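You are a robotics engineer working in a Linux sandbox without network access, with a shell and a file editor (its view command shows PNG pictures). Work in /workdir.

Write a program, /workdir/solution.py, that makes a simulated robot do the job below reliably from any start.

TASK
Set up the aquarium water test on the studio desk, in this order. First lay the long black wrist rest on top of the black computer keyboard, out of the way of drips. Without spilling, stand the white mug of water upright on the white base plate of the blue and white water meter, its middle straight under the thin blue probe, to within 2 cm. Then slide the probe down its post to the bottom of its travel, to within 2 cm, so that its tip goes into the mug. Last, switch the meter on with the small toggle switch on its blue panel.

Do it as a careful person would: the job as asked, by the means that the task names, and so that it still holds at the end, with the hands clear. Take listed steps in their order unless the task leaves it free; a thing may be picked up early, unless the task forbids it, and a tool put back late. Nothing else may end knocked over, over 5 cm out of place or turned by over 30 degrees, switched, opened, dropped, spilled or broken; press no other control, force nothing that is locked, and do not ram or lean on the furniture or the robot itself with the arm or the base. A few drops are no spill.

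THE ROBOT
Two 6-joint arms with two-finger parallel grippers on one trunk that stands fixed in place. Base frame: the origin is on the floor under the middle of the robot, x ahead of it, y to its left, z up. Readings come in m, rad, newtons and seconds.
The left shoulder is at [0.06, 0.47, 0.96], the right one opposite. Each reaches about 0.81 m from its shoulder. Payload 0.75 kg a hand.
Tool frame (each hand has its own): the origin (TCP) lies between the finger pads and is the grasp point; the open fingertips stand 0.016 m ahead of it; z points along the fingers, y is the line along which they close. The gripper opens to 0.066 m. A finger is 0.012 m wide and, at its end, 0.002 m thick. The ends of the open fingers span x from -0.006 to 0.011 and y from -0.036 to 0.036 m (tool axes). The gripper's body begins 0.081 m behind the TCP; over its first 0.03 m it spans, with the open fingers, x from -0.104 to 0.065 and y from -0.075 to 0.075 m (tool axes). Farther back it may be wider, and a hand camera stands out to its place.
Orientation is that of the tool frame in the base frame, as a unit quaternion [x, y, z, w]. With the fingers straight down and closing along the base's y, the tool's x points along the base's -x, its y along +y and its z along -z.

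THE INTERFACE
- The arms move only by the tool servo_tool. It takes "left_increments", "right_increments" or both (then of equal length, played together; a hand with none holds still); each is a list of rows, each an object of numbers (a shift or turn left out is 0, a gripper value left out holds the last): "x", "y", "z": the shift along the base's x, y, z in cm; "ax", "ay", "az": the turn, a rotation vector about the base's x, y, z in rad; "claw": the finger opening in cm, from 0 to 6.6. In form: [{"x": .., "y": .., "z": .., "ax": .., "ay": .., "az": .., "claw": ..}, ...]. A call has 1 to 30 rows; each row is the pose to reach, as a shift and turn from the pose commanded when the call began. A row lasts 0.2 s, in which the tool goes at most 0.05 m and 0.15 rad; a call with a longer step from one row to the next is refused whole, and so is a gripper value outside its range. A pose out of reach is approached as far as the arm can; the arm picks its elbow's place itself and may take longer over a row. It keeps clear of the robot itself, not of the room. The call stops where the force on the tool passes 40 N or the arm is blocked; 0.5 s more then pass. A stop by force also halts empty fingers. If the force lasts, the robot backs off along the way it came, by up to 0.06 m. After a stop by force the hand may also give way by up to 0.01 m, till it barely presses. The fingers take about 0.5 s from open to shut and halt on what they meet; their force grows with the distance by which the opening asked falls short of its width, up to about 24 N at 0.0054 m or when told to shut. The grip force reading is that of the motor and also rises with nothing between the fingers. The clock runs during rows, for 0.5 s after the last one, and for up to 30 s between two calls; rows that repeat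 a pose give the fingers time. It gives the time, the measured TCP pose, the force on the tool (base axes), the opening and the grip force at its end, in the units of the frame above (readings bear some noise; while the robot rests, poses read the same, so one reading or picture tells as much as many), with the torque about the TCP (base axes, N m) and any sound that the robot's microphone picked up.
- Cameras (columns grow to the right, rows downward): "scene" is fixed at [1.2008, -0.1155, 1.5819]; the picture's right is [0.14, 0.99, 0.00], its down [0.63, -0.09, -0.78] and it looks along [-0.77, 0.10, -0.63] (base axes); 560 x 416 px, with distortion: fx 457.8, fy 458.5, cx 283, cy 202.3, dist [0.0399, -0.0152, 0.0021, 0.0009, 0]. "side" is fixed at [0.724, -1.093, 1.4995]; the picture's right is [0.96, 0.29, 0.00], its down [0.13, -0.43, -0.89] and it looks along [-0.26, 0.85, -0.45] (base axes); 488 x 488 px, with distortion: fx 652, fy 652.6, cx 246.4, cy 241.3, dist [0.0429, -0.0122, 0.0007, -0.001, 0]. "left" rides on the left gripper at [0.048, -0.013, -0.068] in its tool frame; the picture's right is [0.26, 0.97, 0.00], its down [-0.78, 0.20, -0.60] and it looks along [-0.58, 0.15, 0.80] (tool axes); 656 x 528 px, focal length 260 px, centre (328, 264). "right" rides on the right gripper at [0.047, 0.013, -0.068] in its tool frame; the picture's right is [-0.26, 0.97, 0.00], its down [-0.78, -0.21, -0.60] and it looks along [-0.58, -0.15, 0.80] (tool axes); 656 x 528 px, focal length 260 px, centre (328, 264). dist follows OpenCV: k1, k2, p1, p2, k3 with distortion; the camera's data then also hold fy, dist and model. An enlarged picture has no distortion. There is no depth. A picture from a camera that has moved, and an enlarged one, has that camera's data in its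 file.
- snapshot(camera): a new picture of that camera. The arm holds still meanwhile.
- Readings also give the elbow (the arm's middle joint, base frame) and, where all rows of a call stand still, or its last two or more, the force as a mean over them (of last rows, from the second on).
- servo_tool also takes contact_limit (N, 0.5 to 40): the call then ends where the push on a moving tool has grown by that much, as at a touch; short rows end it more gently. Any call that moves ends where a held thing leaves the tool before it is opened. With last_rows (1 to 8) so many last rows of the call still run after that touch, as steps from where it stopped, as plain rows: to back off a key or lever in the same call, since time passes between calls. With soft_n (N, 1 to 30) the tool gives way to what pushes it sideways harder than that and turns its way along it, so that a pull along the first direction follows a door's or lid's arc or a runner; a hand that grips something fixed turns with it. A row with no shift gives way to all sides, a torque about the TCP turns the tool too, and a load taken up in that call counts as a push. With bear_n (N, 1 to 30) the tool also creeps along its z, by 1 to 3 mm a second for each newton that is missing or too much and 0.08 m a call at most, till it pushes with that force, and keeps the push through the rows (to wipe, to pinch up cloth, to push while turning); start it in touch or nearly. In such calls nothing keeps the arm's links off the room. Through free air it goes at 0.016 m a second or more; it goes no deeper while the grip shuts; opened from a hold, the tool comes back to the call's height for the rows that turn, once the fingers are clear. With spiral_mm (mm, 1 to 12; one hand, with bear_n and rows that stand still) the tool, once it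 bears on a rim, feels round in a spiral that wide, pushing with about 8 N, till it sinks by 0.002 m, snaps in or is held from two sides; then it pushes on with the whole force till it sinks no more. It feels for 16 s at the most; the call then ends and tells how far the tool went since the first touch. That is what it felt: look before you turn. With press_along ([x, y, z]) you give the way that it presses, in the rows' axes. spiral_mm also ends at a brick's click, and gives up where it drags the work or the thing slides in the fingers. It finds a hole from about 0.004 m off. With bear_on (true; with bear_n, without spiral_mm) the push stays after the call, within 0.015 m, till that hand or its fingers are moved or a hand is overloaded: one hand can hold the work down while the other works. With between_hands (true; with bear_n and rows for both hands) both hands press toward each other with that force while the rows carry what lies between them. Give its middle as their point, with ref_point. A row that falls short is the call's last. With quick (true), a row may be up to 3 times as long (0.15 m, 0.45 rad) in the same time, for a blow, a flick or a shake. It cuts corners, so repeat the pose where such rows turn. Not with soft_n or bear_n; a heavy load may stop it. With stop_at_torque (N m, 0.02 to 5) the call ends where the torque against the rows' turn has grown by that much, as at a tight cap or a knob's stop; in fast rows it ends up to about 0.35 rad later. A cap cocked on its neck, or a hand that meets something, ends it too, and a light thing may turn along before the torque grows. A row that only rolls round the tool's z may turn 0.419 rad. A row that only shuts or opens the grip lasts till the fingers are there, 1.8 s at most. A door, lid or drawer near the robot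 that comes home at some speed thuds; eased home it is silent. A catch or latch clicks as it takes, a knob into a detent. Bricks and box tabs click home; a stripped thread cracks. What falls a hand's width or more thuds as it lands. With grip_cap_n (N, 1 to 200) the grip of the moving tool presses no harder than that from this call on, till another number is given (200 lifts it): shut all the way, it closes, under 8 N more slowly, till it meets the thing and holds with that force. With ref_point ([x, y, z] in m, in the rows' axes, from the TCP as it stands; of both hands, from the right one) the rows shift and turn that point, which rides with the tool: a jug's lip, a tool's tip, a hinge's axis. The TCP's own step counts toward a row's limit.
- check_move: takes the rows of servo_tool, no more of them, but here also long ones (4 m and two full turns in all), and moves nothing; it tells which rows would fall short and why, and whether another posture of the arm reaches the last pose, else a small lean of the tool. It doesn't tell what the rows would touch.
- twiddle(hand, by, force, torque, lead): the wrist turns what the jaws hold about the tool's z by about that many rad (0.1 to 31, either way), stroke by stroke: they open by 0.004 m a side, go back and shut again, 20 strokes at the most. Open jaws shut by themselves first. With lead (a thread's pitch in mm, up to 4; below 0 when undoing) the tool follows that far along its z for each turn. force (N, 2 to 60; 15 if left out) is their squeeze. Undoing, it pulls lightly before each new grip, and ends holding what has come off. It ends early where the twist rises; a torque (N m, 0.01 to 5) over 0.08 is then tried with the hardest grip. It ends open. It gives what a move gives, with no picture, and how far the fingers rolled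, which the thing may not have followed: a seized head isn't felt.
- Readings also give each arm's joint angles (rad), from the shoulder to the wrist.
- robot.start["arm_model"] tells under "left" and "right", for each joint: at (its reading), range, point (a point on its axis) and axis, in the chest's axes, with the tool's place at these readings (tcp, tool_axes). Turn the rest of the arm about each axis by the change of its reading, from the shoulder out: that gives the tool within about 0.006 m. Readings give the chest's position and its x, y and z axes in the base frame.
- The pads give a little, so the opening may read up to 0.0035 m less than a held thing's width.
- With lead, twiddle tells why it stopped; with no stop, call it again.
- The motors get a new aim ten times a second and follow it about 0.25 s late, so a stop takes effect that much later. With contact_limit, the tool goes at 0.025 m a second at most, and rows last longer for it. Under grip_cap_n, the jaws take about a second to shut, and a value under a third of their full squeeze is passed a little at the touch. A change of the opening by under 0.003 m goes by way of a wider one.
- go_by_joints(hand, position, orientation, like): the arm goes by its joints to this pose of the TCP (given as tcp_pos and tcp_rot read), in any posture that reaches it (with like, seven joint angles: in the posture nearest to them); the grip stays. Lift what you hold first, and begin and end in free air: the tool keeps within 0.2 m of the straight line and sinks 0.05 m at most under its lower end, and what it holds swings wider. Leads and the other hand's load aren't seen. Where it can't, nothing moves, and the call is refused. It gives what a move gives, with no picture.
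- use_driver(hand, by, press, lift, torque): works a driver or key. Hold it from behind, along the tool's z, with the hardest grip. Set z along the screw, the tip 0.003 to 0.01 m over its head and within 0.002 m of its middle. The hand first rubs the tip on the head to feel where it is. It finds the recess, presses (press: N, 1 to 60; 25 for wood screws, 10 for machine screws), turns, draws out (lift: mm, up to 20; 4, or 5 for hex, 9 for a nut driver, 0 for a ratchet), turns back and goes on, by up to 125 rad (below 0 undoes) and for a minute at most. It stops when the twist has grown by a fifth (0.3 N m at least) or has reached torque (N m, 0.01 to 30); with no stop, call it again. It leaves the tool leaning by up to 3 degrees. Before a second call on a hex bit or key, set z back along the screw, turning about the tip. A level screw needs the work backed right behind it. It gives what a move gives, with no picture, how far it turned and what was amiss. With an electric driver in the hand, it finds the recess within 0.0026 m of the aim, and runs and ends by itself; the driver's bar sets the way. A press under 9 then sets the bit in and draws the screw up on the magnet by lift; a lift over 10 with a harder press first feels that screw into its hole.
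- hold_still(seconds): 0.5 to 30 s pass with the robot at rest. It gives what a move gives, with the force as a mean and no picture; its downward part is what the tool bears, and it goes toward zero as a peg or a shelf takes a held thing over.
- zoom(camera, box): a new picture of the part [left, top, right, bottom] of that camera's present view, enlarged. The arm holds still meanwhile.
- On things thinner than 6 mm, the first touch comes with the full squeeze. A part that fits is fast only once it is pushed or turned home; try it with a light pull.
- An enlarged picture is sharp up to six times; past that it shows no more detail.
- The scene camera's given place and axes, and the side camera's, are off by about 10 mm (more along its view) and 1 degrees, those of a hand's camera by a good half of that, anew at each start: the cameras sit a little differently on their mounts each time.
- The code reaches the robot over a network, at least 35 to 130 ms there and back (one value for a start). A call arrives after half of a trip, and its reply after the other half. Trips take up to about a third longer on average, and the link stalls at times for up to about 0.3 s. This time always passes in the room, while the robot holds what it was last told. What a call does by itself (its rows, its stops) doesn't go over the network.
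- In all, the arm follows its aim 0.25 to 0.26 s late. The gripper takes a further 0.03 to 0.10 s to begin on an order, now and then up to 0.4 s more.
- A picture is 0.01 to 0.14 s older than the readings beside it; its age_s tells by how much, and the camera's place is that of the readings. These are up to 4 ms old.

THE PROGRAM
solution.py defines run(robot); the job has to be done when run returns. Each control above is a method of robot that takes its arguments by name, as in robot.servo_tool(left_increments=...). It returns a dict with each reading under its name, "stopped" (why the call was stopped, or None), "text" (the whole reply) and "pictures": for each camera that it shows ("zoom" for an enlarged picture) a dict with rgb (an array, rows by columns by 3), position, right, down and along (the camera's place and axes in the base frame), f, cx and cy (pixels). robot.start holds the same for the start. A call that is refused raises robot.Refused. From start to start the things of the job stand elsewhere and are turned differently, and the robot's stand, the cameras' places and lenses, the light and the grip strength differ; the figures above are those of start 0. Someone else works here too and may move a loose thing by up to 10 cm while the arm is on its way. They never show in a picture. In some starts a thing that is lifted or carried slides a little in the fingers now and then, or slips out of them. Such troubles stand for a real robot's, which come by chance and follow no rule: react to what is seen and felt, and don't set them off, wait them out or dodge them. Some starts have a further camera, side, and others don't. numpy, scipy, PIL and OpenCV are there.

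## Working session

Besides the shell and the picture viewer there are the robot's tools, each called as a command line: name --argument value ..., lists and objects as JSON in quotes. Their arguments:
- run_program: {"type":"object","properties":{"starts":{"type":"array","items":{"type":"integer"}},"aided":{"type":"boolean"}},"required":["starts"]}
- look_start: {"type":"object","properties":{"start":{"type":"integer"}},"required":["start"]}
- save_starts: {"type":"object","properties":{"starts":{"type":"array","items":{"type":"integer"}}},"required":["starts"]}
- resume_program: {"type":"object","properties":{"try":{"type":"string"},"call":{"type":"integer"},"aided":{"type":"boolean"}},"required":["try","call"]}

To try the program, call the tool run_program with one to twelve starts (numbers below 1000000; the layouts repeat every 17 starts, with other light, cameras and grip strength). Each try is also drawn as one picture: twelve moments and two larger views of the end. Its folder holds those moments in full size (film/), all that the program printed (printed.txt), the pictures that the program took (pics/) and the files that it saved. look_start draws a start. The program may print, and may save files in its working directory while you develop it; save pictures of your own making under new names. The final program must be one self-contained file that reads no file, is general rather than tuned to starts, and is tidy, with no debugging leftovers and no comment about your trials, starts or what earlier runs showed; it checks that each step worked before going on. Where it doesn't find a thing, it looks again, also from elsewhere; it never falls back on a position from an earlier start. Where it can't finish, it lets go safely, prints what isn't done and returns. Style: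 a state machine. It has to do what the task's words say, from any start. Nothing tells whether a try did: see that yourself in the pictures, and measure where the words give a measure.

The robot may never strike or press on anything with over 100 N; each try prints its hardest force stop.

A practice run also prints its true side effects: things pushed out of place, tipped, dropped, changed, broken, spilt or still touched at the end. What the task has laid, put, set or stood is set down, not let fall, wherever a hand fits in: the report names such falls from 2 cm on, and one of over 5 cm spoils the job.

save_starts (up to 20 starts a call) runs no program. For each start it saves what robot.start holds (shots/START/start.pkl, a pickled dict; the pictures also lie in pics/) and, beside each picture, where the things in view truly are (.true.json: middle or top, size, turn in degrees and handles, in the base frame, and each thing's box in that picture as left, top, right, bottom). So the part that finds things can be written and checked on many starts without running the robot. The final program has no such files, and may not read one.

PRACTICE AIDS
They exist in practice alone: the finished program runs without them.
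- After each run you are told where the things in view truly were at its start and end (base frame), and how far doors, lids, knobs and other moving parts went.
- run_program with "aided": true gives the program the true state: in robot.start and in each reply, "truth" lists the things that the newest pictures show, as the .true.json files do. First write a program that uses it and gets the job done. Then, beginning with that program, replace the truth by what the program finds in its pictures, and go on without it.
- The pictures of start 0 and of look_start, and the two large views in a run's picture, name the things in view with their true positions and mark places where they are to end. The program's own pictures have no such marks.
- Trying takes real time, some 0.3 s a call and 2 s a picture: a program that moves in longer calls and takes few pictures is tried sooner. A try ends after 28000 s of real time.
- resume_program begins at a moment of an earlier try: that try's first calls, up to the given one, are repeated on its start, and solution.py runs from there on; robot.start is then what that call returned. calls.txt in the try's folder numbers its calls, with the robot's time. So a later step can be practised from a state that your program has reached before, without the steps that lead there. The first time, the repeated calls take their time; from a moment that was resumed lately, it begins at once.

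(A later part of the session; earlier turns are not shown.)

run_program --starts '[213,214,215,216,217,218,219,220,221,222,223,224]'

```text
start 213: the program ran to its end; ended at 170 s after 109 calls; force stops 0; side effects: none; picture: runs/024_start213/film.png
truly, at the start (base frame, m): wrist rest middle [0.465, 0.33, 0.798], turned -89.0 degrees; computer keyboard middle [0.575, 0.322, 0.801], turned -89.0 degrees; mug middle [0.383, -0.199, 0.837], turned -90.0 degrees; water meter sample stand top [0.52, -0.246, 0.802], turned -90.0 degrees; water meter probe middle [0.548, -0.246, 1.03], slid to 0.0011 (shut 0.0, open 0.103); water meter power switch middle [0.499, -0.336, 0.854], turned to -0.0 degrees (shut 0.0, open 50.0); computer keyboard space bar key middle [0.519, 0.396, 0.806], slid to -0.0 (shut 0.0, open 0.002); water meter read button middle [0.505, -0.383, 0.845], slid to -0.0 (shut 0.0, open 0.002); stage piano a sharp one key middle [0.327, 0.462, 0.736], turned to -0.0 degrees (shut 0.0, open 3.0); stage piano g sharp one key middle [0.327, 0.488, 0.736], turned to -0.0 degrees (shut 0.0, open 3.0); stage piano f sharp one key middle [0.327, 0.515, 0.736], turned to -0.0 degrees (shut 0.0, open 3.0); computer keyboard z key middle [0.539, 0.504, 0.806], slid to -0.0 (shut 0.0, open 0.002); stage piano c sharp two key middle [0.327, 0.42, 0.736], turned to -0.0 degrees (shut 0.0, open 3.0); stage piano c sharp six key middle [0.327, -0.241, 0.736], turned to -0.0 degrees (shut 0.0, open 3.0); stage piano a one key middle [0.29, 0.476, 0.728], turned to -0.0 degrees (shut 0.0, open 3.0); stage piano a sharp five key middle [0.327, -0.199, 0.736], turned to -0.0 degrees (shut 0.0, open 3.0)
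truly, at the end (base frame, m): wrist rest middle [0.581, 0.32, 0.815], turned -89.0 degrees; computer keyboard middle [0.575, 0.322, 0.801], turned -89.0 degrees; mug middle [0.504, -0.258, 0.849], turned -147.0 degrees; water meter sample stand top [0.517, -0.249, 0.802], turned -89.0 degrees; water meter probe middle [0.545, -0.248, 0.928], slid to 0.103 (shut 0.0, open 0.103); water meter power switch middle [0.509, -0.339, 0.854], turned to 50.0 degrees (shut 0.0, open 50.0); stage piano f sharp five key middle [0.327, -0.146, 0.736], turned to -0.0 degrees (shut 0.0, open 3.0); stage piano g sharp five key middle [0.327, -0.173, 0.736], turned to -0.0 degrees (shut 0.0, open 3.0); stage piano d sharp five key middle [0.327, -0.104, 0.736], turned to -0.0 degrees (shut 0.0, open 3.0); stage piano a sharp five key middle [0.327, -0.199, 0.736], turned to -0.0 degrees (shut 0.0, open 3.0); stage piano c sharp five key middle [0.327, -0.076, 0.736], turned to -0.0 degrees (shut 0.0, open 3.0); stage piano f five key middle [0.29, -0.135, 0.728], turned to -0.0 degrees (shut 0.0, open 3.0); stage piano g five key middle [0.289, -0.16, 0.728], turned to -0.0 degrees (shut 0.0, open 3.0); stage piano e five key middle [0.291, -0.116, 0.728], turned to -0.0 degrees (shut 0.0, open 3.0); stage piano a five key middle [0.289, -0.185, 0.728], turned to -0.0 degrees (shut 0.0, open 3.0); stage piano d five key middle [0.292, -0.09, 0.728], turned to -0.0 degrees (shut 0.0, open 3.0)
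truly, parts that move: water meter probe slides from 0 (shut) to 103 (open) mm: 1.1 at the start, 1.1 to 103 on the way, 103 at the end; water meter power switch turns from 0 (shut) to 50 (open) degrees: -0 at the start, -0 to 50 on the way, 50 at the end; computer keyboard space bar key slides from 0 (shut) to 2 (open) mm: -0 at the start, -0 to -0 on the way, -0 at the end; water meter read button slides from 0 (shut) to 2 (open) mm: -0 at the start, -0 to -0 on the way, -0 at the end; stage piano a sharp one key turns from 0 (shut) to 3 (open) degrees: -0 at the start, -0 to -0 on the way, -0 at the end; stage piano g sharp one key turns from 0 (shut) to 3 (open) degrees: -0 at the start, -0 to -0 on the way, -0 at the end; stage piano f sharp one key turns from 0 (shut) to 3 (open) degrees: -0 at the start, -0 to -0 on the way, -0 at the end; computer keyboard z key slides from 0 (shut) to 2 (open) mm: -0 at the start, -0 to -0 on the way, -0 at the end
The job is done.

start 214: the program ran to its end; ended at 229 s after 148 calls; force stops 0; side effects: none; picture: runs/024_start214/film.png
truly, at the start (base frame, m): wrist rest middle [0.435, 0.402, 0.798], turned 89.0 degrees; computer keyboard middle [0.575, 0.322, 0.801], turned -89.0 degrees; mug middle [0.389, -0.065, 0.837], turned -90.0 degrees; water meter sample stand top [0.52, -0.246, 0.802], turned -90.0 degrees; water meter probe middle [0.548, -0.246, 1.03], slid to 0.0011 (shut 0.0, open 0.103); water meter power switch middle [0.499, -0.336, 0.854], turned to -0.0 degrees (shut 0.0, open 50.0); computer keyboard space bar key middle [0.519, 0.396, 0.806], slid to -0.0 (shut 0.0, open 0.002); water meter read button middle [0.505, -0.383, 0.845], slid to -0.0 (shut 0.0, open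 0.002); stage piano a sharp one key middle [0.327, 0.462, 0.736], turned to -0.0 degrees (shut 0.0, open 3.0); stage piano g sharp one key middle [0.327, 0.488, 0.736], turned to -0.0 degrees (shut 0.0, open 3.0); stage piano f sharp one key middle [0.327, 0.515, 0.736], turned to -0.0 degrees (shut 0.0, open 3.0); computer keyboard z key middle [0.539, 0.504, 0.806], slid to -0.0 (shut 0.0, open 0.002); stage piano c sharp two key middle [0.327, 0.42, 0.736], turned to -0.0 degrees (shut 0.0, open 3.0); stage piano g sharp five key middle [0.327, -0.173, 0.736], turned to -0.0 degrees (shut 0.0, open 3.0); stage piano a sharp five key middle [0.327, -0.199, 0.736], turned to -0.0 degrees (shut 0.0, open 3.0); stage piano f sharp five key middle [0.327, -0.146, 0.736], turned to -0.0 degrees (shut 0.0, open 3.0)
truly, at the end (base frame, m): wrist rest middle [0.571, 0.321, 0.815], turned 91.0 degrees; computer keyboard middle [0.575, 0.322, 0.801], turned -89.0 degrees; mug middle [0.505, -0.251, 0.849], turned -161.0 degrees; water meter sample stand top [0.518, -0.248, 0.802], turned -89.0 degrees; water meter probe middle [0.546, -0.247, 0.928], slid to 0.103 (shut 0.0, open 0.103); water meter power switch middle [0.51, -0.338, 0.854], turned to 50.0 degrees (shut 0.0, open 50.0); stage piano f sharp five key middle [0.327, -0.146, 0.736], turned to -0.0 degrees (shut 0.0, open 3.0); stage piano g sharp five key middle [0.327, -0.173, 0.736], turned to -0.0 degrees (shut 0.0, open 3.0); stage piano d sharp five key middle [0.327, -0.104, 0.736], turned to -0.0 degrees (shut 0.0, open 3.0); stage piano a sharp five key middle [0.327, -0.199, 0.736], turned to -0.0 degrees (shut 0.0, open 3.0); stage piano c sharp five key middle [0.327, -0.076, 0.736], turned to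 -0.0 degrees (shut 0.0, open 3.0); stage piano f five key middle [0.29, -0.135, 0.728], turned to -0.0 degrees (shut 0.0, open 3.0); stage piano g five key middle [0.289, -0.16, 0.728], turned to -0.0 degrees (shut 0.0, open 3.0); stage piano e five key middle [0.291, -0.116, 0.728], turned to -0.0 degrees (shut 0.0, open 3.0); stage piano a five key middle [0.289, -0.185, 0.728], turned to -0.0 degrees (shut 0.0, open 3.0); stage piano c sharp six key middle [0.327, -0.241, 0.736], turned to -0.0 degrees (shut 0.0, open 3.0)
truly, parts that move: water meter probe slides from 0 (shut) to 103 (open) mm: 1.1 at the start, 1.1 to 103 on the way, 103 at the end; water meter power switch turns from 0 (shut) to 50 (open) degrees: -0 at the start, -0 to 50 on the way, 50 at the end; computer keyboard space bar key slides from 0 (shut) to 2 (open) mm: -0 at the start, -0 to -0 on the way, -0 at the end; water meter read button slides from 0 (shut) to 2 (open) mm: -0 at the start, -0 to -0 on the way, -0 at the end; stage piano a sharp one key turns from 0 (shut) to 3 (open) degrees: -0 at the start, -0 to -0 on the way, -0 at the end; stage piano g sharp one key turns from 0 (shut) to 3 (open) degrees: -0 at the start, -0 to -0 on the way, -0 at the end; stage piano f sharp one key turns from 0 (shut) to 3 (open) degrees: -0 at the start, -0 to -0 on the way, -0 at the end; computer keyboard z key slides from 0 (shut) to 2 (open) mm: -0 at the start, -0 to -0 on the way, -0 at the end
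carry_mug: the mug slides in the fingers
carry_mug: the mug slides in the fingers
The job is done.

start 215: the program ran to its end; ended at 208 s after 130 calls; force stops 0; side effects: none; picture: runs/024_start215/film.png
truly, at the start (base frame, m): wrist rest middle [0.465, 0.33, 0.798], turned -89.0 degrees; computer keyboard middle [0.575, 0.322, 0.801], turned -89.0 degrees; mug middle [0.381, -0.164, 0.837], turned -90.0 degrees; water meter sample stand top [0.52, -0.246, 0.802], turned -90.0 degrees; water meter probe middle [0.548, -0.246, 1.03], slid to 0.0011 (shut 0.0, open 0.103); water meter power switch middle [0.499, -0.336, 0.854], turned to -0.0 degrees (shut 0.0, open 50.0); water meter read button middle [0.505, -0.383, 0.845], slid to -0.0 (shut 0.0, open 0.002); computer keyboard space bar key middle [0.519, 0.396, 0.806], slid to -0.0 (shut 0.0, open 0.002); stage piano a sharp one key middle [0.327, 0.462, 0.736], turned to -0.0 degrees (shut 0.0, open 3.0); stage piano g sharp one key middle [0.327, 0.488, 0.736], turned to -0.0 degrees (shut 0.0, open 3.0); computer keyboard z key middle [0.539, 0.504, 0.806], slid to -0.0 (shut 0.0, open 0.002); stage piano f sharp one key middle [0.327, 0.515, 0.736], turned to -0.0 degrees (shut 0.0, open 3.0); stage piano c sharp two key middle [0.327, 0.42, 0.736], turned to -0.0 degrees (shut 0.0, open 3.0); stage piano a sharp five key middle [0.327, -0.199, 0.736], turned to -0.0 degrees (shut 0.0, open 3.0); stage piano c sharp six key middle [0.327, -0.241, 0.736], turned to -0.0 degrees (shut 0.0, open 3.0); stage piano a one key middle [0.29, 0.476, 0.728], turned to -0.0 degrees (shut 0.0, open 3.0)
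truly, at the end (base frame, m): wrist rest middle [0.576, 0.321, 0.815], turned -89.0 degrees; computer keyboard middle [0.575, 0.322, 0.801], turned -89.0 degrees; mug middle [0.508, -0.255, 0.849], turned -145.0 degrees; water meter sample stand top [0.518, -0.248, 0.802], turned -90.0 degrees; water meter probe middle [0.546, -0.248, 0.928], slid to 0.103 (shut 0.0, open 0.103); water meter power switch middle [0.51, -0.338, 0.854], turned to 50.0 degrees (shut 0.0, open 50.0); stage piano f sharp five key middle [0.327, -0.146, 0.736], turned to -0.0 degrees (shut 0.0, open 3.0); stage piano g sharp five key middle [0.327, -0.173, 0.736], turned to -0.0 degrees (shut 0.0, open 3.0); stage piano a sharp five key middle [0.327, -0.199, 0.736], turned to -0.0 degrees (shut 0.0, open 3.0); stage piano d sharp five key middle [0.327, -0.104, 0.736], turned to -0.0 degrees (shut 0.0, open 3.0); stage piano g five key middle [0.289, -0.16, 0.728], turned to -0.0 degrees (shut 0.0, open 3.0); stage piano f five key middle [0.29, -0.135, 0.728], turned to -0.0 degrees (shut 0.0, open 3.0); stage piano c sharp five key middle [0.327, -0.076, 0.736], turned to -0.0 degrees (shut 0.0, open 3.0); stage piano a five key middle [0.289, -0.185, 0.728], turned to -0.0 degrees (shut 0.0, open 3.0); stage piano c sharp six key middle [0.327, -0.241, 0.736], turned to -0.0 degrees (shut 0.0, open 3.0); stage piano e five key middle [0.291, -0.116, 0.728], turned to -0.0 degrees (shut 0.0, open 3.0)
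truly, parts that move: water meter probe slides from 0 (shut) to 103 (open) mm: 1.1 at the start, 1.1 to 103 on the way, 103 at the end; water meter power switch turns from 0 (shut) to 50 (open) degrees: -0 at the start, -0 to 50 on the way, 50 at the end; water meter read button slides from 0 (shut) to 2 (open) mm: -0 at the start, -0 to -0 on the way, -0 at the end; computer keyboard space bar key slides from 0 (shut) to 2 (open) mm: -0 at the start, -0 to -0 on the way, -0 at the end; stage piano a sharp one key turns from 0 (shut) to 3 (open) degrees: -0 at the start, -0 to -0 on the way, -0 at the end; stage piano g sharp one key turns from 0 (shut) to 3 (open) degrees: -0 at the start, -0 to -0 on the way, -0 at the end; computer keyboard z key slides from 0 (shut) to 2 (open) mm: -0 at the start, -0 to -0 on the way, -0 at the end; stage piano f sharp one key turns from 0 (shut) to 3 (open) degrees: -0 at the start, -0 to -0 on the way, -0 at the end
carry_mug: the right hand was stopped (stopped in row 15 (right hand): the held thing left the tool; the commanded pose is now the measured one)
The job is done.

start 216: the program ran to its end; ended at 211 s after 133 calls; force stops 0; side effects: none; picture: runs/024_start216/film.png
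truly, at the start (base frame, m): wrist rest middle [0.454, 0.387, 0.798], turned -81.0 degrees; computer keyboard middle [0.625, 0.322, 0.801], turned -89.0 degrees; mug middle [0.447, -0.243, 0.837], turned -90.0 degrees; water meter sample stand top [0.57, -0.246, 0.802], turned -90.0 degrees; water meter probe middle [0.598, -0.246, 1.03], slid to 0.0011 (shut 0.0, open 0.103); water meter power switch middle [0.549, -0.336, 0.854], turned to -0.0 degrees (shut 0.0, open 50.0); stage piano a sharp one key middle [0.377, 0.462, 0.736], turned to -0.0 degrees (shut 0.0, open 3.0); stage piano g sharp one key middle [0.377, 0.488, 0.736], turned to -0.0 degrees (shut 0.0, open 3.0); stage piano a one key middle [0.34, 0.476, 0.728], turned to -0.0 degrees (shut 0.0, open 3.0); stage piano f sharp one key middle [0.377, 0.515, 0.736], turned to -0.0 degrees (shut 0.0, open 3.0); stage piano b one key middle [0.34, 0.45, 0.728], turned to -0.0 degrees (shut 0.0, open 3.0); stage piano c sharp two key middle [0.377, 0.42, 0.736], turned to -0.0 degrees (shut 0.0, open 3.0); stage piano g one key middle [0.34, 0.501, 0.728], turned to -0.0 degrees (shut 0.0, open 3.0); stage piano c two key middle [0.341, 0.431, 0.728], turned to -0.0 degrees (shut 0.0, open 3.0); stage piano g sharp five key middle [0.377, -0.173, 0.736], turned to -0.0 degrees (shut 0.0, open 3.0); stage piano a sharp five key middle [0.377, -0.199, 0.736], turned to -0.0 degrees (shut 0.0, open 3.0)
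truly, at the end (base frame, m): wrist rest middle [0.627, 0.319, 0.814], turned -89.0 degrees; computer keyboard middle [0.625, 0.322, 0.801], turned -89.0 degrees; mug middle [0.555, -0.256, 0.849], turned -140.0 degrees; water meter sample stand top [0.567, -0.249, 0.802], turned -89.0 degrees; water meter probe middle [0.595, -0.248, 0.928], slid to 0.103 (shut 0.0, open 0.103); water meter power switch middle [0.559, -0.339, 0.854], turned to 50.0 degrees (shut 0.0, open 50.0); stage piano f sharp five key middle [0.377, -0.146, 0.736], turned to -0.0 degrees (shut 0.0, open 3.0); stage piano g sharp five key middle [0.377, -0.173, 0.736], turned to -0.0 degrees (shut 0.0, open 3.0); stage piano d sharp five key middle [0.377, -0.104, 0.736], turned to -0.0 degrees (shut 0.0, open 3.0); stage piano g five key middle [0.339, -0.16, 0.728], turned to -0.0 degrees (shut 0.0, open 3.0); stage piano f five key middle [0.34, -0.135, 0.728], turned to -0.0 degrees (shut 0.0, open 3.0); stage piano a sharp five key middle [0.377, -0.199, 0.736], turned to -0.0 degrees (shut 0.0, open 3.0); stage piano e five key middle [0.341, -0.116, 0.728], turned to -0.0 degrees (shut 0.0, open 3.0); stage piano a five key middle [0.339, -0.185, 0.728], turned to -0.0 degrees (shut 0.0, open 3.0); stage piano c sharp five key middle [0.377, -0.076, 0.736], turned to -0.0 degrees (shut 0.0, open 3.0); stage piano d five key middle [0.342, -0.09, 0.728], turned to -0.0 degrees (shut 0.0, open 3.0)
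truly, parts that move: water meter probe slides from 0 (shut) to 103 (open) mm: 1.1 at the start, 1.1 to 103 on the way, 103 at the end; water meter power switch turns from 0 (shut) to 50 (open) degrees: -0 at the start, -0 to 50 on the way, 50 at the end; stage piano a sharp one key turns from 0 (shut) to 3 (open) degrees: -0 at the start, -0 to -0 on the way, -0 at the end; stage piano g sharp one key turns from 0 (shut) to 3 (open) degrees: -0 at the start, -0 to -0 on the way, -0 at the end; stage piano a one key turns from 0 (shut) to 3 (open) degrees: -0 at the start, -0 to -0 on the way, -0 at the end; stage piano f sharp one key turns from 0 (shut) to 3 (open) degrees: -0 at the start, -0 to -0 on the way, -0 at the end; stage piano b one key turns from 0 (shut) to 3 (open) degrees: -0 at the start, -0 to -0 on the way, -0 at the end; stage piano c sharp two key turns from 0 (shut) to 3 (open) degrees: -0 at the start, -0 to -0 on the way, -0 at the end
lay_rest: the left hand was stopped (stopped in row 6 (left hand): the held thing left the tool; the commanded pose is now the measured one)
The job is done.

start 217: the program ran to its end; ended at 185 s after 110 calls; force stops 0; side effects: none; picture: runs/024_start217/film.png
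truly, at the start (base frame, m): wrist rest middle [0.369, 0.441, 0.798], turned 80.0 degrees; computer keyboard middle [0.575, 0.372, 0.801], turned -89.0 degrees; mug middle [0.396, -0.097, 0.837], turned -90.0 degrees; water meter sample stand top [0.52, -0.196, 0.802], turned -90.0 degrees; water meter probe middle [0.548, -0.196, 1.03], slid to 0.0011 (shut 0.0, open 0.103); water meter power switch middle [0.499, -0.286, 0.854], turned to -0.0 degrees (shut 0.0, open 50.0); water meter read button middle [0.505, -0.333, 0.845], slid to -0.0 (shut 0.0, open 0.002); stage piano d sharp four key middle [0.327, 0.111, 0.736], turned to -0.0 degrees (shut 0.0, open 3.0); stage piano f sharp four key middle [0.327, 0.069, 0.736], turned to -0.0 degrees (shut 0.0, open 3.0); stage piano c sharp four key middle [0.327, 0.139, 0.736], turned to -0.0 degrees (shut 0.0, open 3.0); stage piano c sharp six key middle [0.327, -0.191, 0.736], turned to -0.0 degrees (shut 0.0, open 3.0); stage piano g sharp four key middle [0.327, 0.043, 0.736], turned to -0.0 degrees (shut 0.0, open 3.0); stage piano d sharp six key middle [0.327, -0.219, 0.736], turned to -0.0 degrees (shut 0.0, open 3.0); stage piano e four key middle [0.291, 0.099, 0.728], turned to -0.0 degrees (shut 0.0, open 3.0); stage piano f four key middle [0.29, 0.08, 0.728], turned to -0.0 degrees (shut 0.0, open 3.0); stage piano a sharp five key middle [0.327, -0.149, 0.736], turned to -0.0 degrees (shut 0.0, open 3.0)
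truly, at the end (base frame, m): wrist rest middle [0.572, 0.355, 0.814], turned 90.0 degrees; computer keyboard middle [0.575, 0.372, 0.801], turned -89.0 degrees; mug middle [0.511, -0.2, 0.849], turned -141.0 degrees; water meter sample stand top [0.519, -0.197, 0.802], turned -90.0 degrees; water meter probe middle [0.547, -0.196, 0.928], slid to 0.103 (shut 0.0, open 0.103); water meter power switch middle [0.51, -0.287, 0.854], turned to 50.0 degrees (shut 0.0, open 50.0); stage piano a sharp five key middle [0.327, -0.149, 0.736], turned to -0.0 degrees (shut 0.0, open 3.0); water meter read button middle [0.504, -0.334, 0.845], slid to -0.0 (shut 0.0, open 0.002); stage piano g sharp five key middle [0.327, -0.123, 0.736], turned to -0.0 degrees (shut 0.0, open 3.0); stage piano c sharp six key middle [0.327, -0.191, 0.736], turned to -0.0 degrees (shut 0.0, open 3.0); stage piano f sharp five key middle [0.327, -0.096, 0.736], turned to -0.0 degrees (shut 0.0, open 3.0); computer keyboard space bar key middle [0.519, 0.446, 0.806], slid to -0.0 (shut 0.0, open 0.002); stage piano d sharp six key middle [0.327, -0.219, 0.736], turned to -0.0 degrees (shut 0.0, open 3.0); stage piano a five key middle [0.289, -0.135, 0.728], turned to -0.0 degrees (shut 0.0, open 3.0); stage piano b five key middle [0.29, -0.16, 0.728], turned to -0.0 degrees (shut 0.0, open 3.0); stage piano c six key middle [0.291, -0.179, 0.728], turned to -0.0 degrees (shut 0.0, open 3.0)
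truly, parts that move: water meter probe slides from 0 (shut) to 103 (open) mm: 1.1 at the start, 1.1 to 103 on the way, 103 at the end; water meter power switch turns from 0 (shut) to 50 (open) degrees: -0 at the start, -0 to 50 on the way, 50 at the end; water meter read button slides from 0 (shut) to 2 (open) mm: -0 at the start, -0 to -0 on the way, -0 at the end; stage piano d sharp four key turns from 0 (shut) to 3 (open) degrees: -0 at the start, -0 to -0 on the way, -0 at the end; stage piano f sharp four key turns from 0 (shut) to 3 (open) degrees: -0 at the start, -0 to -0 on the way, -0 at the end; stage piano c sharp four key turns from 0 (shut) to 3 (open) degrees: -0 at the start, -0 to -0 on the way, -0 at the end; stage piano c sharp six key turns from 0 (shut) to 3 (open) degrees: -0 at the start, -0 to -0 on the way, -0 at the end; stage piano g sharp four key turns from 0 (shut) to 3 (open) degrees: -0 at the start, -0 to -0 on the way, -0 at the end
The job is done.

start 218: the program ran to its end; ended at 174 s after 111 calls; force stops 0; side effects: none; picture: runs/024_start218/film.png
truly, at the start (base frame, m): wrist rest middle [0.406, 0.217, 0.798], turned 88.0 degrees; computer keyboard middle [0.551, 0.246, 0.801], turned 94.0 degrees; mug middle [0.389, -0.244, 0.837], turned -90.0 degrees; water meter sample stand top [0.52, -0.296, 0.802], turned -90.0 degrees; water meter probe middle [0.548, -0.296, 1.03], slid to 0.0011 (shut 0.0, open 0.103); water meter power switch middle [0.5, -0.386, 0.854], turned to -0.0 degrees (shut 0.0, open 50.0); stage piano f sharp one key middle [0.327, 0.465, 0.736], turned to -0.0 degrees (shut 0.0, open 3.0); stage piano g sharp one key middle [0.327, 0.438, 0.736], turned to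 -0.0 degrees (shut 0.0, open 3.0); stage piano d sharp one key middle [0.327, 0.507, 0.736], turned to -0.0 degrees (shut 0.0, open 3.0); stage piano a sharp one key middle [0.327, 0.412, 0.736], turned to -0.0 degrees (shut 0.0, open 3.0); stage piano c sharp one key middle [0.327, 0.535, 0.736], turned to -0.0 degrees (shut 0.0, open 3.0); stage piano g sharp five key middle [0.327, -0.222, 0.736], turned to -0.0 degrees (shut 0.0, open 3.0); stage piano f sharp five key middle [0.327, -0.196, 0.736], turned to -0.0 degrees (shut 0.0, open 3.0); stage piano f one key middle [0.29, 0.476, 0.728], turned to -0.0 degrees (shut 0.0, open 3.0); stage piano g one key middle [0.289, 0.451, 0.728], turned to -0.0 degrees (shut 0.0, open 3.0); stage piano a sharp five key middle [0.327, -0.249, 0.736], turned to -0.0 degrees (shut 0.0, open 3.0)
truly, at the end (base frame, m): wrist rest middle [0.551, 0.248, 0.814], turned 96.0 degrees; computer keyboard middle [0.551, 0.246, 0.801], turned 94.0 degrees; mug middle [0.506, -0.304, 0.849], turned -146.0 degrees; water meter sample stand top [0.517, -0.298, 0.802], turned -89.0 degrees; water meter probe middle [0.545, -0.298, 0.928], slid to 0.103 (shut 0.0, open 0.103); water meter power switch middle [0.509, -0.388, 0.854], turned to 50.0 degrees (shut 0.0, open 50.0); stage piano d sharp five key middle [0.327, -0.154, 0.736], turned to -0.0 degrees (shut 0.0, open 3.0); stage piano c sharp five key middle [0.327, -0.126, 0.736], turned to -0.0 degrees (shut 0.0, open 3.0); stage piano f sharp five key middle [0.327, -0.196, 0.736], turned to -0.0 degrees (shut 0.0, open 3.0); stage piano a sharp four key middle [0.327, -0.084, 0.736], turned to -0.0 degrees (shut 0.0, open 3.0); stage piano d five key middle [0.292, -0.14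, 0.728], turned to -0.0 degrees (shut 0.0, open 3.0); stage piano e five key middle [0.291, -0.166, 0.728], turned to -0.0 degrees (shut 0.0, open 3.0); stage piano g sharp five key middle [0.327, -0.222, 0.736], turned to -0.0 degrees (shut 0.0, open 3.0); stage piano c five key middle [0.291, -0.114, 0.728], turned to -0.0 degrees (shut 0.0, open 3.0); stage piano f five key middle [0.29, -0.185, 0.728], turned to -0.0 degrees (shut 0.0, open 3.0); stage piano g sharp four key middle [0.327, -0.057, 0.736], turned to -0.0 degrees (shut 0.0, open 3.0)
truly, parts that move: water meter probe slides from 0 (shut) to 103 (open) mm: 1.1 at the start, 1.1 to 103 on the way, 103 at the end; water meter power switch turns from 0 (shut) to 50 (open) degrees: -0 at the start, -0 to 50 on the way, 50 at the end; stage piano f sharp one key turns from 0 (shut) to 3 (open) degrees: -0 at the start, -0 to -0 on the way, -0 at the end; stage piano g sharp one key turns from 0 (shut) to 3 (open) degrees: -0 at the start, -0 to -0 on the way, -0 at the end; stage piano d sharp one key turns from 0 (shut) to 3 (open) degrees: -0 at the start, -0 to -0 on the way, -0 at the end; stage piano a sharp one key turns from 0 (shut) to 3 (open) degrees: -0 at the start, -0 to -0 on the way, -0 at the end; stage piano c sharp one key turns from 0 (shut) to 3 (open) degrees: -0 at the start, -0 to -0 on the way, -0 at the end; stage piano g sharp five key turns from 0 (shut) to 3 (open) degrees: -0 at the start, -0 to -0 on the way, -0 at the end
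The job is done.

start 219: the program ran to its end; ended at 175 s after 109 calls; force stops 0; side effects: none; picture: runs/024_start219/film.png
truly, at the start (base frame, m): wrist rest middle [0.463, 0.34, 0.798], turned 84.0 degrees; computer keyboard middle [0.625, 0.272, 0.801], turned -89.0 degrees; mug middle [0.446, -0.136, 0.837], turned -90.0 degrees; water meter sample stand top [0.57, -0.296, 0.802], turned -90.0 degrees; water meter probe middle [0.598, -0.296, 1.03], slid to 0.0011 (shut 0.0, open 0.103); water meter power switch middle [0.549, -0.386, 0.854], turned to -0.0 degrees (shut 0.0, open 50.0); stage piano f sharp one key middle [0.377, 0.465, 0.736], turned to -0.0 degrees (shut 0.0, open 3.0); stage piano g sharp one key middle [0.377, 0.438, 0.736], turned to -0.0 degrees (shut 0.0, open 3.0); stage piano d sharp one key middle [0.377, 0.507, 0.736], turned to -0.0 degrees (shut 0.0, open 3.0); stage piano f one key middle [0.34, 0.476, 0.728], turned to -0.0 degrees (shut 0.0, open 3.0); stage piano g one key middle [0.34, 0.451, 0.728], turned to -0.0 degrees (shut 0.0, open 3.0); stage piano e one key middle [0.341, 0.495, 0.728], turned to -0.0 degrees (shut 0.0, open 3.0); stage piano f sharp five key middle [0.377, -0.196, 0.736], turned to -0.0 degrees (shut 0.0, open 3.0); stage piano a sharp one key middle [0.377, 0.412, 0.736], turned to -0.0 degrees (shut 0.0, open 3.0); stage piano c sharp one key middle [0.377, 0.535, 0.736], turned to -0.0 degrees (shut 0.0, open 3.0); stage piano a one key middle [0.34, 0.426, 0.728], turned to -0.0 degrees (shut 0.0, open 3.0)
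truly, at the end (base frame, m): wrist rest middle [0.619, 0.267, 0.814], turned 89.0 degrees; computer keyboard middle [0.625, 0.272, 0.801], turned -89.0 degrees; mug middle [0.559, -0.302, 0.849], turned -140.0 degrees; water meter sample stand top [0.568, -0.297, 0.802], turned -90.0 degrees; water meter probe middle [0.596, -0.297, 0.928], slid to 0.103 (shut 0.0, open 0.103); water meter power switch middle [0.559, -0.388, 0.854], turned to 50.0 degrees (shut 0.0, open 50.0); stage piano d sharp five key middle [0.377, -0.154, 0.736], turned to -0.0 degrees (shut 0.0, open 3.0); stage piano c sharp five key middle [0.377, -0.126, 0.736], turned to -0.0 degrees (shut 0.0, open 3.0); stage piano d five key middle [0.342, -0.14, 0.728], turned to -0.0 degrees (shut 0.0, open 3.0); stage piano e five key middle [0.341, -0.166, 0.728], turned to -0.0 degrees (shut 0.0, open 3.0); stage piano f sharp five key middle [0.377, -0.196, 0.736], turned to -0.0 degrees (shut 0.0, open 3.0); stage piano f five key middle [0.34, -0.185, 0.728], turned to -0.0 degrees (shut 0.0, open 3.0); stage piano c five key middle [0.341, -0.114, 0.728], turned to -0.0 degrees (shut 0.0, open 3.0); stage piano a sharp four key middle [0.377, -0.084, 0.736], turned to -0.0 degrees (shut 0.0, open 3.0); stage piano b four key middle [0.34, -0.095, 0.728], turned to -0.0 degrees (shut 0.0, open 3.0); stage piano g five key middle [0.339, -0.21, 0.728], turned to -0.0 degrees (shut 0.0, open 3.0)
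truly, parts that move: water meter probe slides from 0 (shut) to 103 (open) mm: 1.1 at the start, 1.1 to 103 on the way, 103 at the end; water meter power switch turns from 0 (shut) to 50 (open) degrees: -0 at the start, -0 to 50 on the way, 50 at the end; stage piano f sharp one key turns from 0 (shut) to 3 (open) degrees: -0 at the start, -0 to -0 on the way, -0 at the end; stage piano g sharp one key turns from 0 (shut) to 3 (open) degrees: -0 at the start, -0 to -0 on the way, -0 at the end; stage piano d sharp one key turns from 0 (shut) to 3 (open) degrees: -0 at the start, -0 to -0 on the way, -0 at the end; stage piano f one key turns from 0 (shut) to 3 (open) degrees: -0 at the start, -0 to -0 on the way, -0 at the end; stage piano g one key turns from 0 (shut) to 3 (open) degrees: -0 at the start, -0 to -0 on the way, -0 at the end; stage piano e one key turns from 0 (shut) to 3 (open) degrees: -0 at the start, -0 to -0 on the way, -0 at the end
The job is done.

start 220: the program ran to its end; ended at 179 s after 114 calls; force stops 0; side effects: none; picture: runs/024_start220/film.png
truly, at the start (base frame, m): wrist rest middle [0.385, 0.423, 0.798], turned -107.0 degrees; computer keyboard middle [0.575, 0.322, 0.801], turned -89.0 degrees; mug middle [0.381, -0.026, 0.837], turned -90.0 degrees; water meter sample stand top [0.52, -0.246, 0.802], turned -90.0 degrees; water meter probe middle [0.548, -0.246, 1.03], slid to 0.0011 (shut 0.0, open 0.103); water meter power switch middle [0.5, -0.336, 0.854], turned to -0.0 degrees (shut 0.0, open 50.0); computer keyboard space bar key middle [0.519, 0.396, 0.806], slid to -0.0 (shut 0.0, open 0.002); stage piano a sharp one key middle [0.327, 0.462, 0.736], turned to -0.0 degrees (shut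 0.0, open 3.0); water meter read button middle [0.505, -0.383, 0.845], slid to -0.0 (shut 0.0, open 0.002); stage piano g sharp one key middle [0.327, 0.488, 0.736], turned to -0.0 degrees (shut 0.0, open 3.0); computer keyboard z key middle [0.539, 0.504, 0.806], slid to -0.0 (shut 0.0, open 0.002); stage piano f sharp one key middle [0.327, 0.515, 0.736], turned to -0.0 degrees (shut 0.0, open 3.0); stage piano c sharp two key middle [0.327, 0.42, 0.736], turned to -0.0 degrees (shut 0.0, open 3.0); stage piano g sharp five key middle [0.327, -0.172, 0.736], turned to -0.0 degrees (shut 0.0, open 3.0); stage piano a sharp five key middle [0.327, -0.199, 0.736], turned to -0.0 degrees (shut 0.0, open 3.0); stage piano f sharp five key middle [0.327, -0.146, 0.736], turned to -0.0 degrees (shut 0.0, open 3.0)
truly, at the end (base frame, m): wrist rest middle [0.579, 0.317, 0.814], turned -89.0 degrees; computer keyboard middle [0.575, 0.322, 0.801], turned -89.0 degrees; mug middle [0.512, -0.252, 0.849], turned -141.0 degrees; water meter sample stand top [0.519, -0.247, 0.802], turned -90.0 degrees; water meter probe middle [0.547, -0.247, 0.928], slid to 0.103 (shut 0.0, open 0.103); water meter power switch middle [0.51, -0.337, 0.854], turned to 50.0 degrees (shut 0.0, open 50.0); stage piano f sharp five key middle [0.327, -0.146, 0.736], turned to -0.0 degrees (shut 0.0, open 3.0); stage piano g sharp five key middle [0.327, -0.172, 0.736], turned to -0.0 degrees (shut 0.0, open 3.0); stage piano a sharp five key middle [0.327, -0.199, 0.736], turned to -0.0 degrees (shut 0.0, open 3.0); stage piano d sharp five key middle [0.327, -0.104, 0.736], turned to -0.0 degrees (shut 0.0, open 3.0); stage piano g five key middle [0.289, -0.16, 0.728], turned to -0.0 degrees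 (shut 0.0, open 3.0); stage piano c sharp five key middle [0.327, -0.076, 0.736], turned to -0.0 degrees (shut 0.0, open 3.0); stage piano f five key middle [0.29, -0.135, 0.728], turned to -0.0 degrees (shut 0.0, open 3.0); stage piano a five key middle [0.289, -0.185, 0.728], turned to -0.0 degrees (shut 0.0, open 3.0); stage piano e five key middle [0.291, -0.116, 0.728], turned to -0.0 degrees (shut 0.0, open 3.0); stage piano c sharp six key middle [0.327, -0.241, 0.736], turned to -0.0 degrees (shut 0.0, open 3.0)
truly, parts that move: water meter probe slides from 0 (shut) to 103 (open) mm: 1.1 at the start, 1.1 to 103 on the way, 103 at the end; water meter power switch turns from 0 (shut) to 50 (open) degrees: -0 at the start, -0 to 50 on the way, 50 at the end; computer keyboard space bar key slides from 0 (shut) to 2 (open) mm: -0 at the start, -0 to -0 on the way, -0 at the end; stage piano a sharp one key turns from 0 (shut) to 3 (open) degrees: -0 at the start, -0 to -0 on the way, -0 at the end; water meter read button slides from 0 (shut) to 2 (open) mm: -0 at the start, -0 to -0 on the way, -0 at the end; stage piano g sharp one key turns from 0 (shut) to 3 (open) degrees: -0 at the start, -0 to -0 on the way, -0 at the end; computer keyboard z key slides from 0 (shut) to 2 (open) mm: -0 at the start, -0 to -0 on the way, -0 at the end; stage piano f sharp one key turns from 0 (shut) to 3 (open) degrees: -0 at the start, -0 to -0 on the way, -0 at the end
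The job is done.

start 221: the program ran to its end; ended at 178 s after 111 calls; force stops 0; side effects: none; picture: runs/024_start221/film.png
truly, at the start (base frame, m): wrist rest middle [0.469, 0.352, 0.798], turned -93.0 degrees; computer keyboard middle [0.625, 0.272, 0.801], turned -89.0 degrees; mug middle [0.469, -0.145, 0.837], turned -90.0 degrees; water meter sample stand top [0.57, -0.296, 0.802], turned -90.0 degrees; water meter probe middle [0.598, -0.296, 1.03], slid to 0.0011 (shut 0.0, open 0.103); water meter power switch middle [0.55, -0.386, 0.854], turned to -0.0 degrees (shut 0.0, open 50.0); stage piano f sharp one key middle [0.377, 0.465, 0.736], turned to -0.0 degrees (shut 0.0, open 3.0); stage piano g sharp one key middle [0.377, 0.438, 0.736], turned to -0.0 degrees (shut 0.0, open 3.0); stage piano d sharp one key middle [0.377, 0.507, 0.736], turned to -0.0 degrees (shut 0.0, open 3.0); stage piano f sharp five key middle [0.377, -0.196, 0.736], turned to -0.0 degrees (shut 0.0, open 3.0); stage piano f one key middle [0.34, 0.476, 0.728], turned to -0.0 degrees (shut 0.0, open 3.0); stage piano g one key middle [0.339, 0.451, 0.728], turned to -0.0 degrees (shut 0.0, open 3.0); stage piano e one key middle [0.341, 0.495, 0.728], turned to -0.0 degrees (shut 0.0, open 3.0); stage piano g sharp five key middle [0.377, -0.222, 0.736], turned to -0.0 degrees (shut 0.0, open 3.0); stage piano d sharp five key middle [0.377, -0.154, 0.736], turned to -0.0 degrees (shut 0.0, open 3.0); stage piano a sharp one key middle [0.377, 0.412, 0.736], turned to -0.0 degrees (shut 0.0, open 3.0)
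truly, at the end (base frame, m): wrist rest middle [0.625, 0.275, 0.815], turned -89.0 degrees; computer keyboard middle [0.625, 0.272, 0.801], turned -89.0 degrees; mug middle [0.557, -0.301, 0.849], turned -139.0 degrees; water meter sample stand top [0.569, -0.296, 0.802], turned -90.0 degrees; water meter probe middle [0.597, -0.296, 0.928], slid to 0.103 (shut 0.0, open 0.103); water meter power switch middle [0.56, -0.386, 0.854], turned to 50.0 degrees (shut 0.0, open 50.0); stage piano d sharp five key middle [0.377, -0.154, 0.736], turned to -0.0 degrees (shut 0.0, open 3.0); stage piano c sharp five key middle [0.377, -0.126, 0.736], turned to -0.0 degrees (shut 0.0, open 3.0); stage piano d five key middle [0.342, -0.14, 0.728], turned to -0.0 degrees (shut 0.0, open 3.0); stage piano e five key middle [0.341, -0.166, 0.728], turned to -0.0 degrees (shut 0.0, open 3.0); stage piano f sharp five key middle [0.377, -0.196, 0.736], turned to -0.0 degrees (shut 0.0, open 3.0); stage piano c five key middle [0.341, -0.114, 0.728], turned to -0.0 degrees (shut 0.0, open 3.0); stage piano a sharp four key middle [0.377, -0.084, 0.736], turned to -0.0 degrees (shut 0.0, open 3.0); stage piano f five key middle [0.34, -0.185, 0.728], turned to -0.0 degrees (shut 0.0, open 3.0); stage piano b four key middle [0.34, -0.095, 0.728], turned to -0.0 degrees (shut 0.0, open 3.0); stage piano g sharp five key middle [0.377, -0.222, 0.736], turned to -0.0 degrees (shut 0.0, open 3.0)
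truly, parts that move: water meter probe slides from 0 (shut) to 103 (open) mm: 1.1 at the start, 1.1 to 103 on the way, 103 at the end; water meter power switch turns from 0 (shut) to 50 (open) degrees: -0 at the start, -0 to 50 on the way, 50 at the end; stage piano f sharp one key turns from 0 (shut) to 3 (open) degrees: -0 at the start, -0 to -0 on the way, -0 at the end; stage piano g sharp one key turns from 0 (shut) to 3 (open) degrees: -0 at the start, -0 to -0 on the way, -0 at the end; stage piano d sharp one key turns from 0 (shut) to 3 (open) degrees: -0 at the start, -0 to -0 on the way, -0 at the end; stage piano f sharp five key turns from 0 (shut) to 3 (open) degrees: -0 at the start, -0 to -0 on the way, -0 at the end; stage piano f one key turns from 0 (shut) to 3 (open) degrees: -0 at the start, -0 to -0 on the way, -0 at the end; stage piano g one key turns from 0 (shut) to 3 (open) degrees: -0 at the start, -0 to -0 on the way, -0 at the end
The job is done.

start 222: the program ran to its end; ended at 172 s after 110 calls; force stops 0; side effects: none; picture: runs/024_start222/film.png
truly, at the start (base frame, m): wrist rest middle [0.43, 0.35, 0.798], turned -93.0 degrees; computer keyboard middle [0.575, 0.372, 0.801], turned -89.0 degrees; mug middle [0.376, -0.199, 0.837], turned -90.0 degrees; water meter sample stand top [0.52, -0.196, 0.802], turned -90.0 degrees; water meter probe middle [0.548, -0.196, 1.03], slid to 0.0011 (shut 0.0, open 0.103); water meter power switch middle [0.499, -0.286, 0.854], turned to -0.0 degrees (shut 0.0, open 50.0); water meter read button middle [0.505, -0.333, 0.845], slid to -0.0 (shut 0.0, open 0.002); computer keyboard space bar key middle [0.519, 0.446, 0.806], slid to -0.0 (shut 0.0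, open 0.002)
truly, at the end (base frame, m): wrist rest middle [0.578, 0.373, 0.815], turned -88.0 degrees; computer keyboard middle [0.575, 0.372, 0.801], turned -89.0 degrees; mug middle [0.512, -0.205, 0.849], turned -136.0 degrees; water meter sample stand top [0.519, -0.198, 0.802], turned -90.0 degrees; water meter probe middle [0.547, -0.198, 0.928], slid to 0.103 (shut 0.0, open 0.103); water meter power switch middle [0.51, -0.288, 0.854], turned to 50.0 degrees (shut 0.0, open 50.0); stage piano a sharp five key middle [0.327, -0.149, 0.736], turned to -0.0 degrees (shut 0.0, open 3.0); water meter read button middle [0.505, -0.335, 0.845], slid to -0.0 (shut 0.0, open 0.002); stage piano g sharp five key middle [0.327, -0.123, 0.736], turned to -0.0 degrees (shut 0.0, open 3.0); stage piano c sharp six key middle [0.327, -0.191, 0.736], turned to -0.0 degrees (shut 0.0, open 3.0); stage piano f sharp five key middle [0.327, -0.096, 0.736], turned to -0.0 degrees (shut 0.0, open 3.0); stage piano d sharp six key middle [0.327, -0.219, 0.736], turned to -0.0 degrees (shut 0.0, open 3.0); stage piano b five key middle [0.29, -0.16, 0.728], turned to -0.0 degrees (shut 0.0, open 3.0); stage piano a five key middle [0.289, -0.135, 0.728], turned to -0.0 degrees (shut 0.0, open 3.0); stage piano c six key middle [0.291, -0.179, 0.728], turned to -0.0 degrees (shut 0.0, open 3.0); stage piano g five key middle [0.289, -0.11, 0.728], turned to -0.0 degrees (shut 0.0, open 3.0)
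truly, parts that move: water meter probe slides from 0 (shut) to 103 (open) mm: 1.1 at the start, 1.1 to 103 on the way, 103 at the end; water meter power switch turns from 0 (shut) to 50 (open) degrees: -0 at the start, -0 to 50 on the way, 50 at the end; water meter read button slides from 0 (shut) to 2 (open) mm: -0 at the start, -0 to -0 on the way, -0 at the end; computer keyboard space bar key slides from 0 (shut) to 2 (open) mm: -0 at the start, -0 to -0 on the way, -0 at the end; stage piano a sharp two key turns from 0 (shut) to 3 (open) degrees: -0 at the start, -0 to -0 on the way, -0 at the end; stage piano c sharp three key turns from 0 (shut) to 3 (open) degrees: -0 at the start, -0 to -0 on the way, -0 at the end; stage piano g sharp two key turns from 0 (shut) to 3 (open) degrees: -0 at the start, -0 to -0 on the way, -0 at the end; stage piano d sharp three key turns from 0 (shut) to 3 (open) degrees: -0 at the start, -0 to -0 on the way, -0 at the end
The job is done.

start 223: the program ran to its end; ended at 179 s after 108 calls; force stops 0; side effects: none; picture: runs/024_start223/film.png
truly, at the start (base frame, m): wrist rest middle [0.372, 0.239, 0.798], turned 94.0 degrees; computer keyboard middle [0.553, 0.251, 0.801], turned -85.0 degrees; mug middle [0.39, -0.195, 0.837], turned -90.0 degrees; water meter sample stand top [0.52, -0.296, 0.802], turned -90.0 degrees; water meter probe middle [0.548, -0.296, 1.03], slid to 0.0011 (shut 0.0, open 0.103); water meter power switch middle [0.499, -0.386, 0.854], turned to -0.0 degrees (shut 0.0, open 50.0); computer keyboard z key middle [0.506, 0.431, 0.806], slid to -0.0 (shut 0.0, open 0.002); computer keyboard s key middle [0.529, 0.415, 0.806], slid to -0.0 (shut 0.0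, open 0.002); stage piano f sharp one key middle [0.327, 0.465, 0.736], turned to -0.0 degrees (shut 0.0, open 3.0); stage piano g sharp one key middle [0.327, 0.438, 0.736], turned to -0.0 degrees (shut 0.0, open 3.0); stage piano d sharp one key middle [0.327, 0.507, 0.736], turned to -0.0 degrees (shut 0.0, open 3.0); computer keyboard space bar key middle [0.492, 0.321, 0.806], slid to -0.0 (shut 0.0, open 0.002); stage piano a sharp one key middle [0.327, 0.412, 0.736], turned to -0.0 degrees (shut 0.0, open 3.0); stage piano c sharp one key middle [0.327, 0.535, 0.736], turned to -0.0 degrees (shut 0.0, open 3.0); stage piano g sharp five key middle [0.327, -0.223, 0.736], turned to -0.0 degrees (shut 0.0, open 3.0); stage piano a sharp five key middle [0.327, -0.249, 0.736], turned to -0.0 degrees (shut 0.0, open 3.0)
truly, at the end (base frame, m): wrist rest middle [0.548, 0.246, 0.814], turned 94.0 degrees; computer keyboard middle [0.553, 0.251, 0.801], turned -85.0 degrees; mug middle [0.511, -0.302, 0.849], turned -139.0 degrees; water meter sample stand top [0.519, -0.296, 0.802], turned -90.0 degrees; water meter probe middle [0.547, -0.296, 0.928], slid to 0.103 (shut 0.0, open 0.103); water meter power switch middle [0.51, -0.386, 0.854], turned to 49.9 degrees (shut 0.0, open 50.0); stage piano d sharp five key middle [0.327, -0.154, 0.736], turned to -0.0 degrees (shut 0.0, open 3.0); stage piano c sharp five key middle [0.327, -0.126, 0.736], turned to -0.0 degrees (shut 0.0, open 3.0); stage piano f sharp five key middle [0.327, -0.196, 0.736], turned to -0.0 degrees (shut 0.0, open 3.0); stage piano a sharp four key middle [0.327, -0.084, 0.736], turned to -0.0 degrees (shut 0.0, open 3.0); computer keyboard z key middle [0.506, 0.431, 0.806], slid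 to -0.0 (shut 0.0, open 0.002); stage piano d five key middle [0.292, -0.14, 0.728], turned to -0.0 degrees (shut 0.0, open 3.0); stage piano e five key middle [0.291, -0.166, 0.728], turned to -0.0 degrees (shut 0.0, open 3.0); stage piano c five key middle [0.291, -0.114, 0.728], turned to -0.0 degrees (shut 0.0, open 3.0); stage piano g sharp five key middle [0.327, -0.223, 0.736], turned to -0.0 degrees (shut 0.0, open 3.0); stage piano g sharp four key middle [0.327, -0.057, 0.736], turned to -0.0 degrees (shut 0.0, open 3.0)
truly, parts that move: water meter probe slides from 0 (shut) to 103 (open) mm: 1.1 at the start, 1.1 to 103 on the way, 103 at the end; water meter power switch turns from 0 (shut) to 50 (open) degrees: -0 at the start, -0 to 49.9 on the way, 49.9 at the end; computer keyboard z key slides from 0 (shut) to 2 (open) mm: -0 at the start, -0 to -0 on the way, -0 at the end; computer keyboard s key slides from 0 (shut) to 2 (open) mm: -0 at the start, -0 to -0 on the way, -0 at the end; stage piano f sharp one key turns from 0 (shut) to 3 (open) degrees: -0 at the start, -0 to -0 on the way, -0 at the end; stage piano g sharp one key turns from 0 (shut) to 3 (open) degrees: -0 at the start, -0 to -0 on the way, -0 at the end; stage piano d sharp one key turns from 0 (shut) to 3 (open) degrees: -0 at the start, -0 to -0 on the way, -0 at the end; computer keyboard space bar key slides from 0 (shut) to 2 (open) mm: -0 at the start, -0 to -0 on the way, -0 at the end
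The job is done.

start 224: the program ran to its end; ended at 184 s after 110 calls; force stops 0; side effects: none; picture: runs/024_start224/film.png
truly, at the start (base frame, m): wrist rest middle [0.427, 0.393, 0.798], turned 96.0 degrees; computer keyboard middle [0.575, 0.372, 0.801], turned -89.0 degrees; mug middle [0.381, -0.006, 0.837], turned -90.0 degrees; water meter sample stand top [0.52, -0.196, 0.802], turned -90.0 degrees; water meter probe middle [0.548, -0.196, 1.03], slid to 0.0011 (shut 0.0, open 0.103); water meter power switch middle [0.499, -0.286, 0.854], turned to -0.0 degrees (shut 0.0, open 50.0); water meter read button middle [0.505, -0.333, 0.845], slid to -0.0 (shut 0.0, open 0.002); computer keyboard space bar key middle [0.519, 0.446, 0.806], slid to -0.0 (shut 0.0, open 0.002); stage piano c sharp two key middle [0.327, 0.47, 0.736], turned to -0.0 degrees (shut 0.0, open 3.0); stage piano d sharp two key middle [0.327, 0.442, 0.736], turned to -0.0 degrees (shut 0.0, open 3.0); stage piano a sharp one key middle [0.327, 0.512, 0.736], turned to -0.0 degrees (shut 0.0, open 3.0); stage piano c sharp six key middle [0.327, -0.191, 0.736], turned to -0.0 degrees (shut 0.0, open 3.0); stage piano a sharp five key middle [0.327, -0.149, 0.736], turned to -0.0 degrees (shut 0.0, open 3.0); stage piano d sharp six key middle [0.327, -0.219, 0.736], turned to -0.0 degrees (shut 0.0, open 3.0); stage piano g sharp one key middle [0.327, 0.538, 0.736], turned to -0.0 degrees (shut 0.0, open 3.0); stage piano g sharp five key middle [0.327, -0.123, 0.736], turned to -0.0 degrees (shut 0.0, open 3.0)
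truly, at the end (base frame, m): wrist rest middle [0.569, 0.376, 0.815], turned 90.0 degrees; computer keyboard middle [0.575, 0.372, 0.801], turned -89.0 degrees; mug middle [0.506, -0.205, 0.849], turned -138.0 degrees; water meter sample stand top [0.518, -0.198, 0.802], turned -89.0 degrees; water meter probe middle [0.546, -0.198, 0.928], slid to 0.103 (shut 0.0, open 0.103); water meter power switch middle [0.509, -0.289, 0.854], turned to 50.0 degrees (shut 0.0, open 50.0); stage piano a sharp five key middle [0.327, -0.149, 0.736], turned to -0.0 degrees (shut 0.0, open 3.0); stage piano g sharp five key middle [0.327, -0.123, 0.736], turned to -0.0 degrees (shut 0.0, open 3.0); stage piano c sharp six key middle [0.327, -0.191, 0.736], turned to -0.0 degrees (shut 0.0, open 3.0); stage piano f sharp five key middle [0.327, -0.096, 0.736], turned to -0.0 degrees (shut 0.0, open 3.0); water meter read button middle [0.505, -0.336, 0.845], slid to -0.0 (shut 0.0, open 0.002); stage piano a five key middle [0.289, -0.135, 0.728], turned to -0.0 degrees (shut 0.0, open 3.0); stage piano d sharp six key middle [0.327, -0.219, 0.736], turned to -0.0 degrees (shut 0.0, open 3.0); stage piano b five key middle [0.29, -0.16, 0.728], turned to -0.0 degrees (shut 0.0, open 3.0); stage piano g five key middle [0.289, -0.11, 0.728], turned to -0.0 degrees (shut 0.0, open 3.0); stage piano c six key middle [0.291, -0.179, 0.728], turned to -0.0 degrees (shut 0.0, open 3.0)
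truly, parts that move: water meter probe slides from 0 (shut) to 103 (open) mm: 1.1 at the start, 1.1 to 103 on the way, 103 at the end; water meter power switch turns from 0 (shut) to 50 (open) degrees: -0 at the start, -0 to 50 on the way, 50 at the end; water meter read button slides from 0 (shut) to 2 (open) mm: -0 at the start, -0 to -0 on the way, -0 at the end; computer keyboard space bar key slides from 0 (shut) to 2 (open) mm: -0 at the start, -0 to -0 on the way, -0 at the end; stage piano c sharp two key turns from 0 (shut) to 3 (open) degrees: -0 at the start, -0 to -0 on the way, -0 at the end; stage piano d sharp two key turns from 0 (shut) to 3 (open) degrees: -0 at the start, -0 to -0 on the way, -0 at the end; stage piano a sharp one key turns from 0 (shut) to 3 (open) degrees: -0 at the start, -0 to -0 on the way, -0 at the end; stage piano c sharp six key turns from 0 (shut) to 3 (open) degrees: -0 at the start, -0 to -0 on the way, -0 at the end
The job is done.
```

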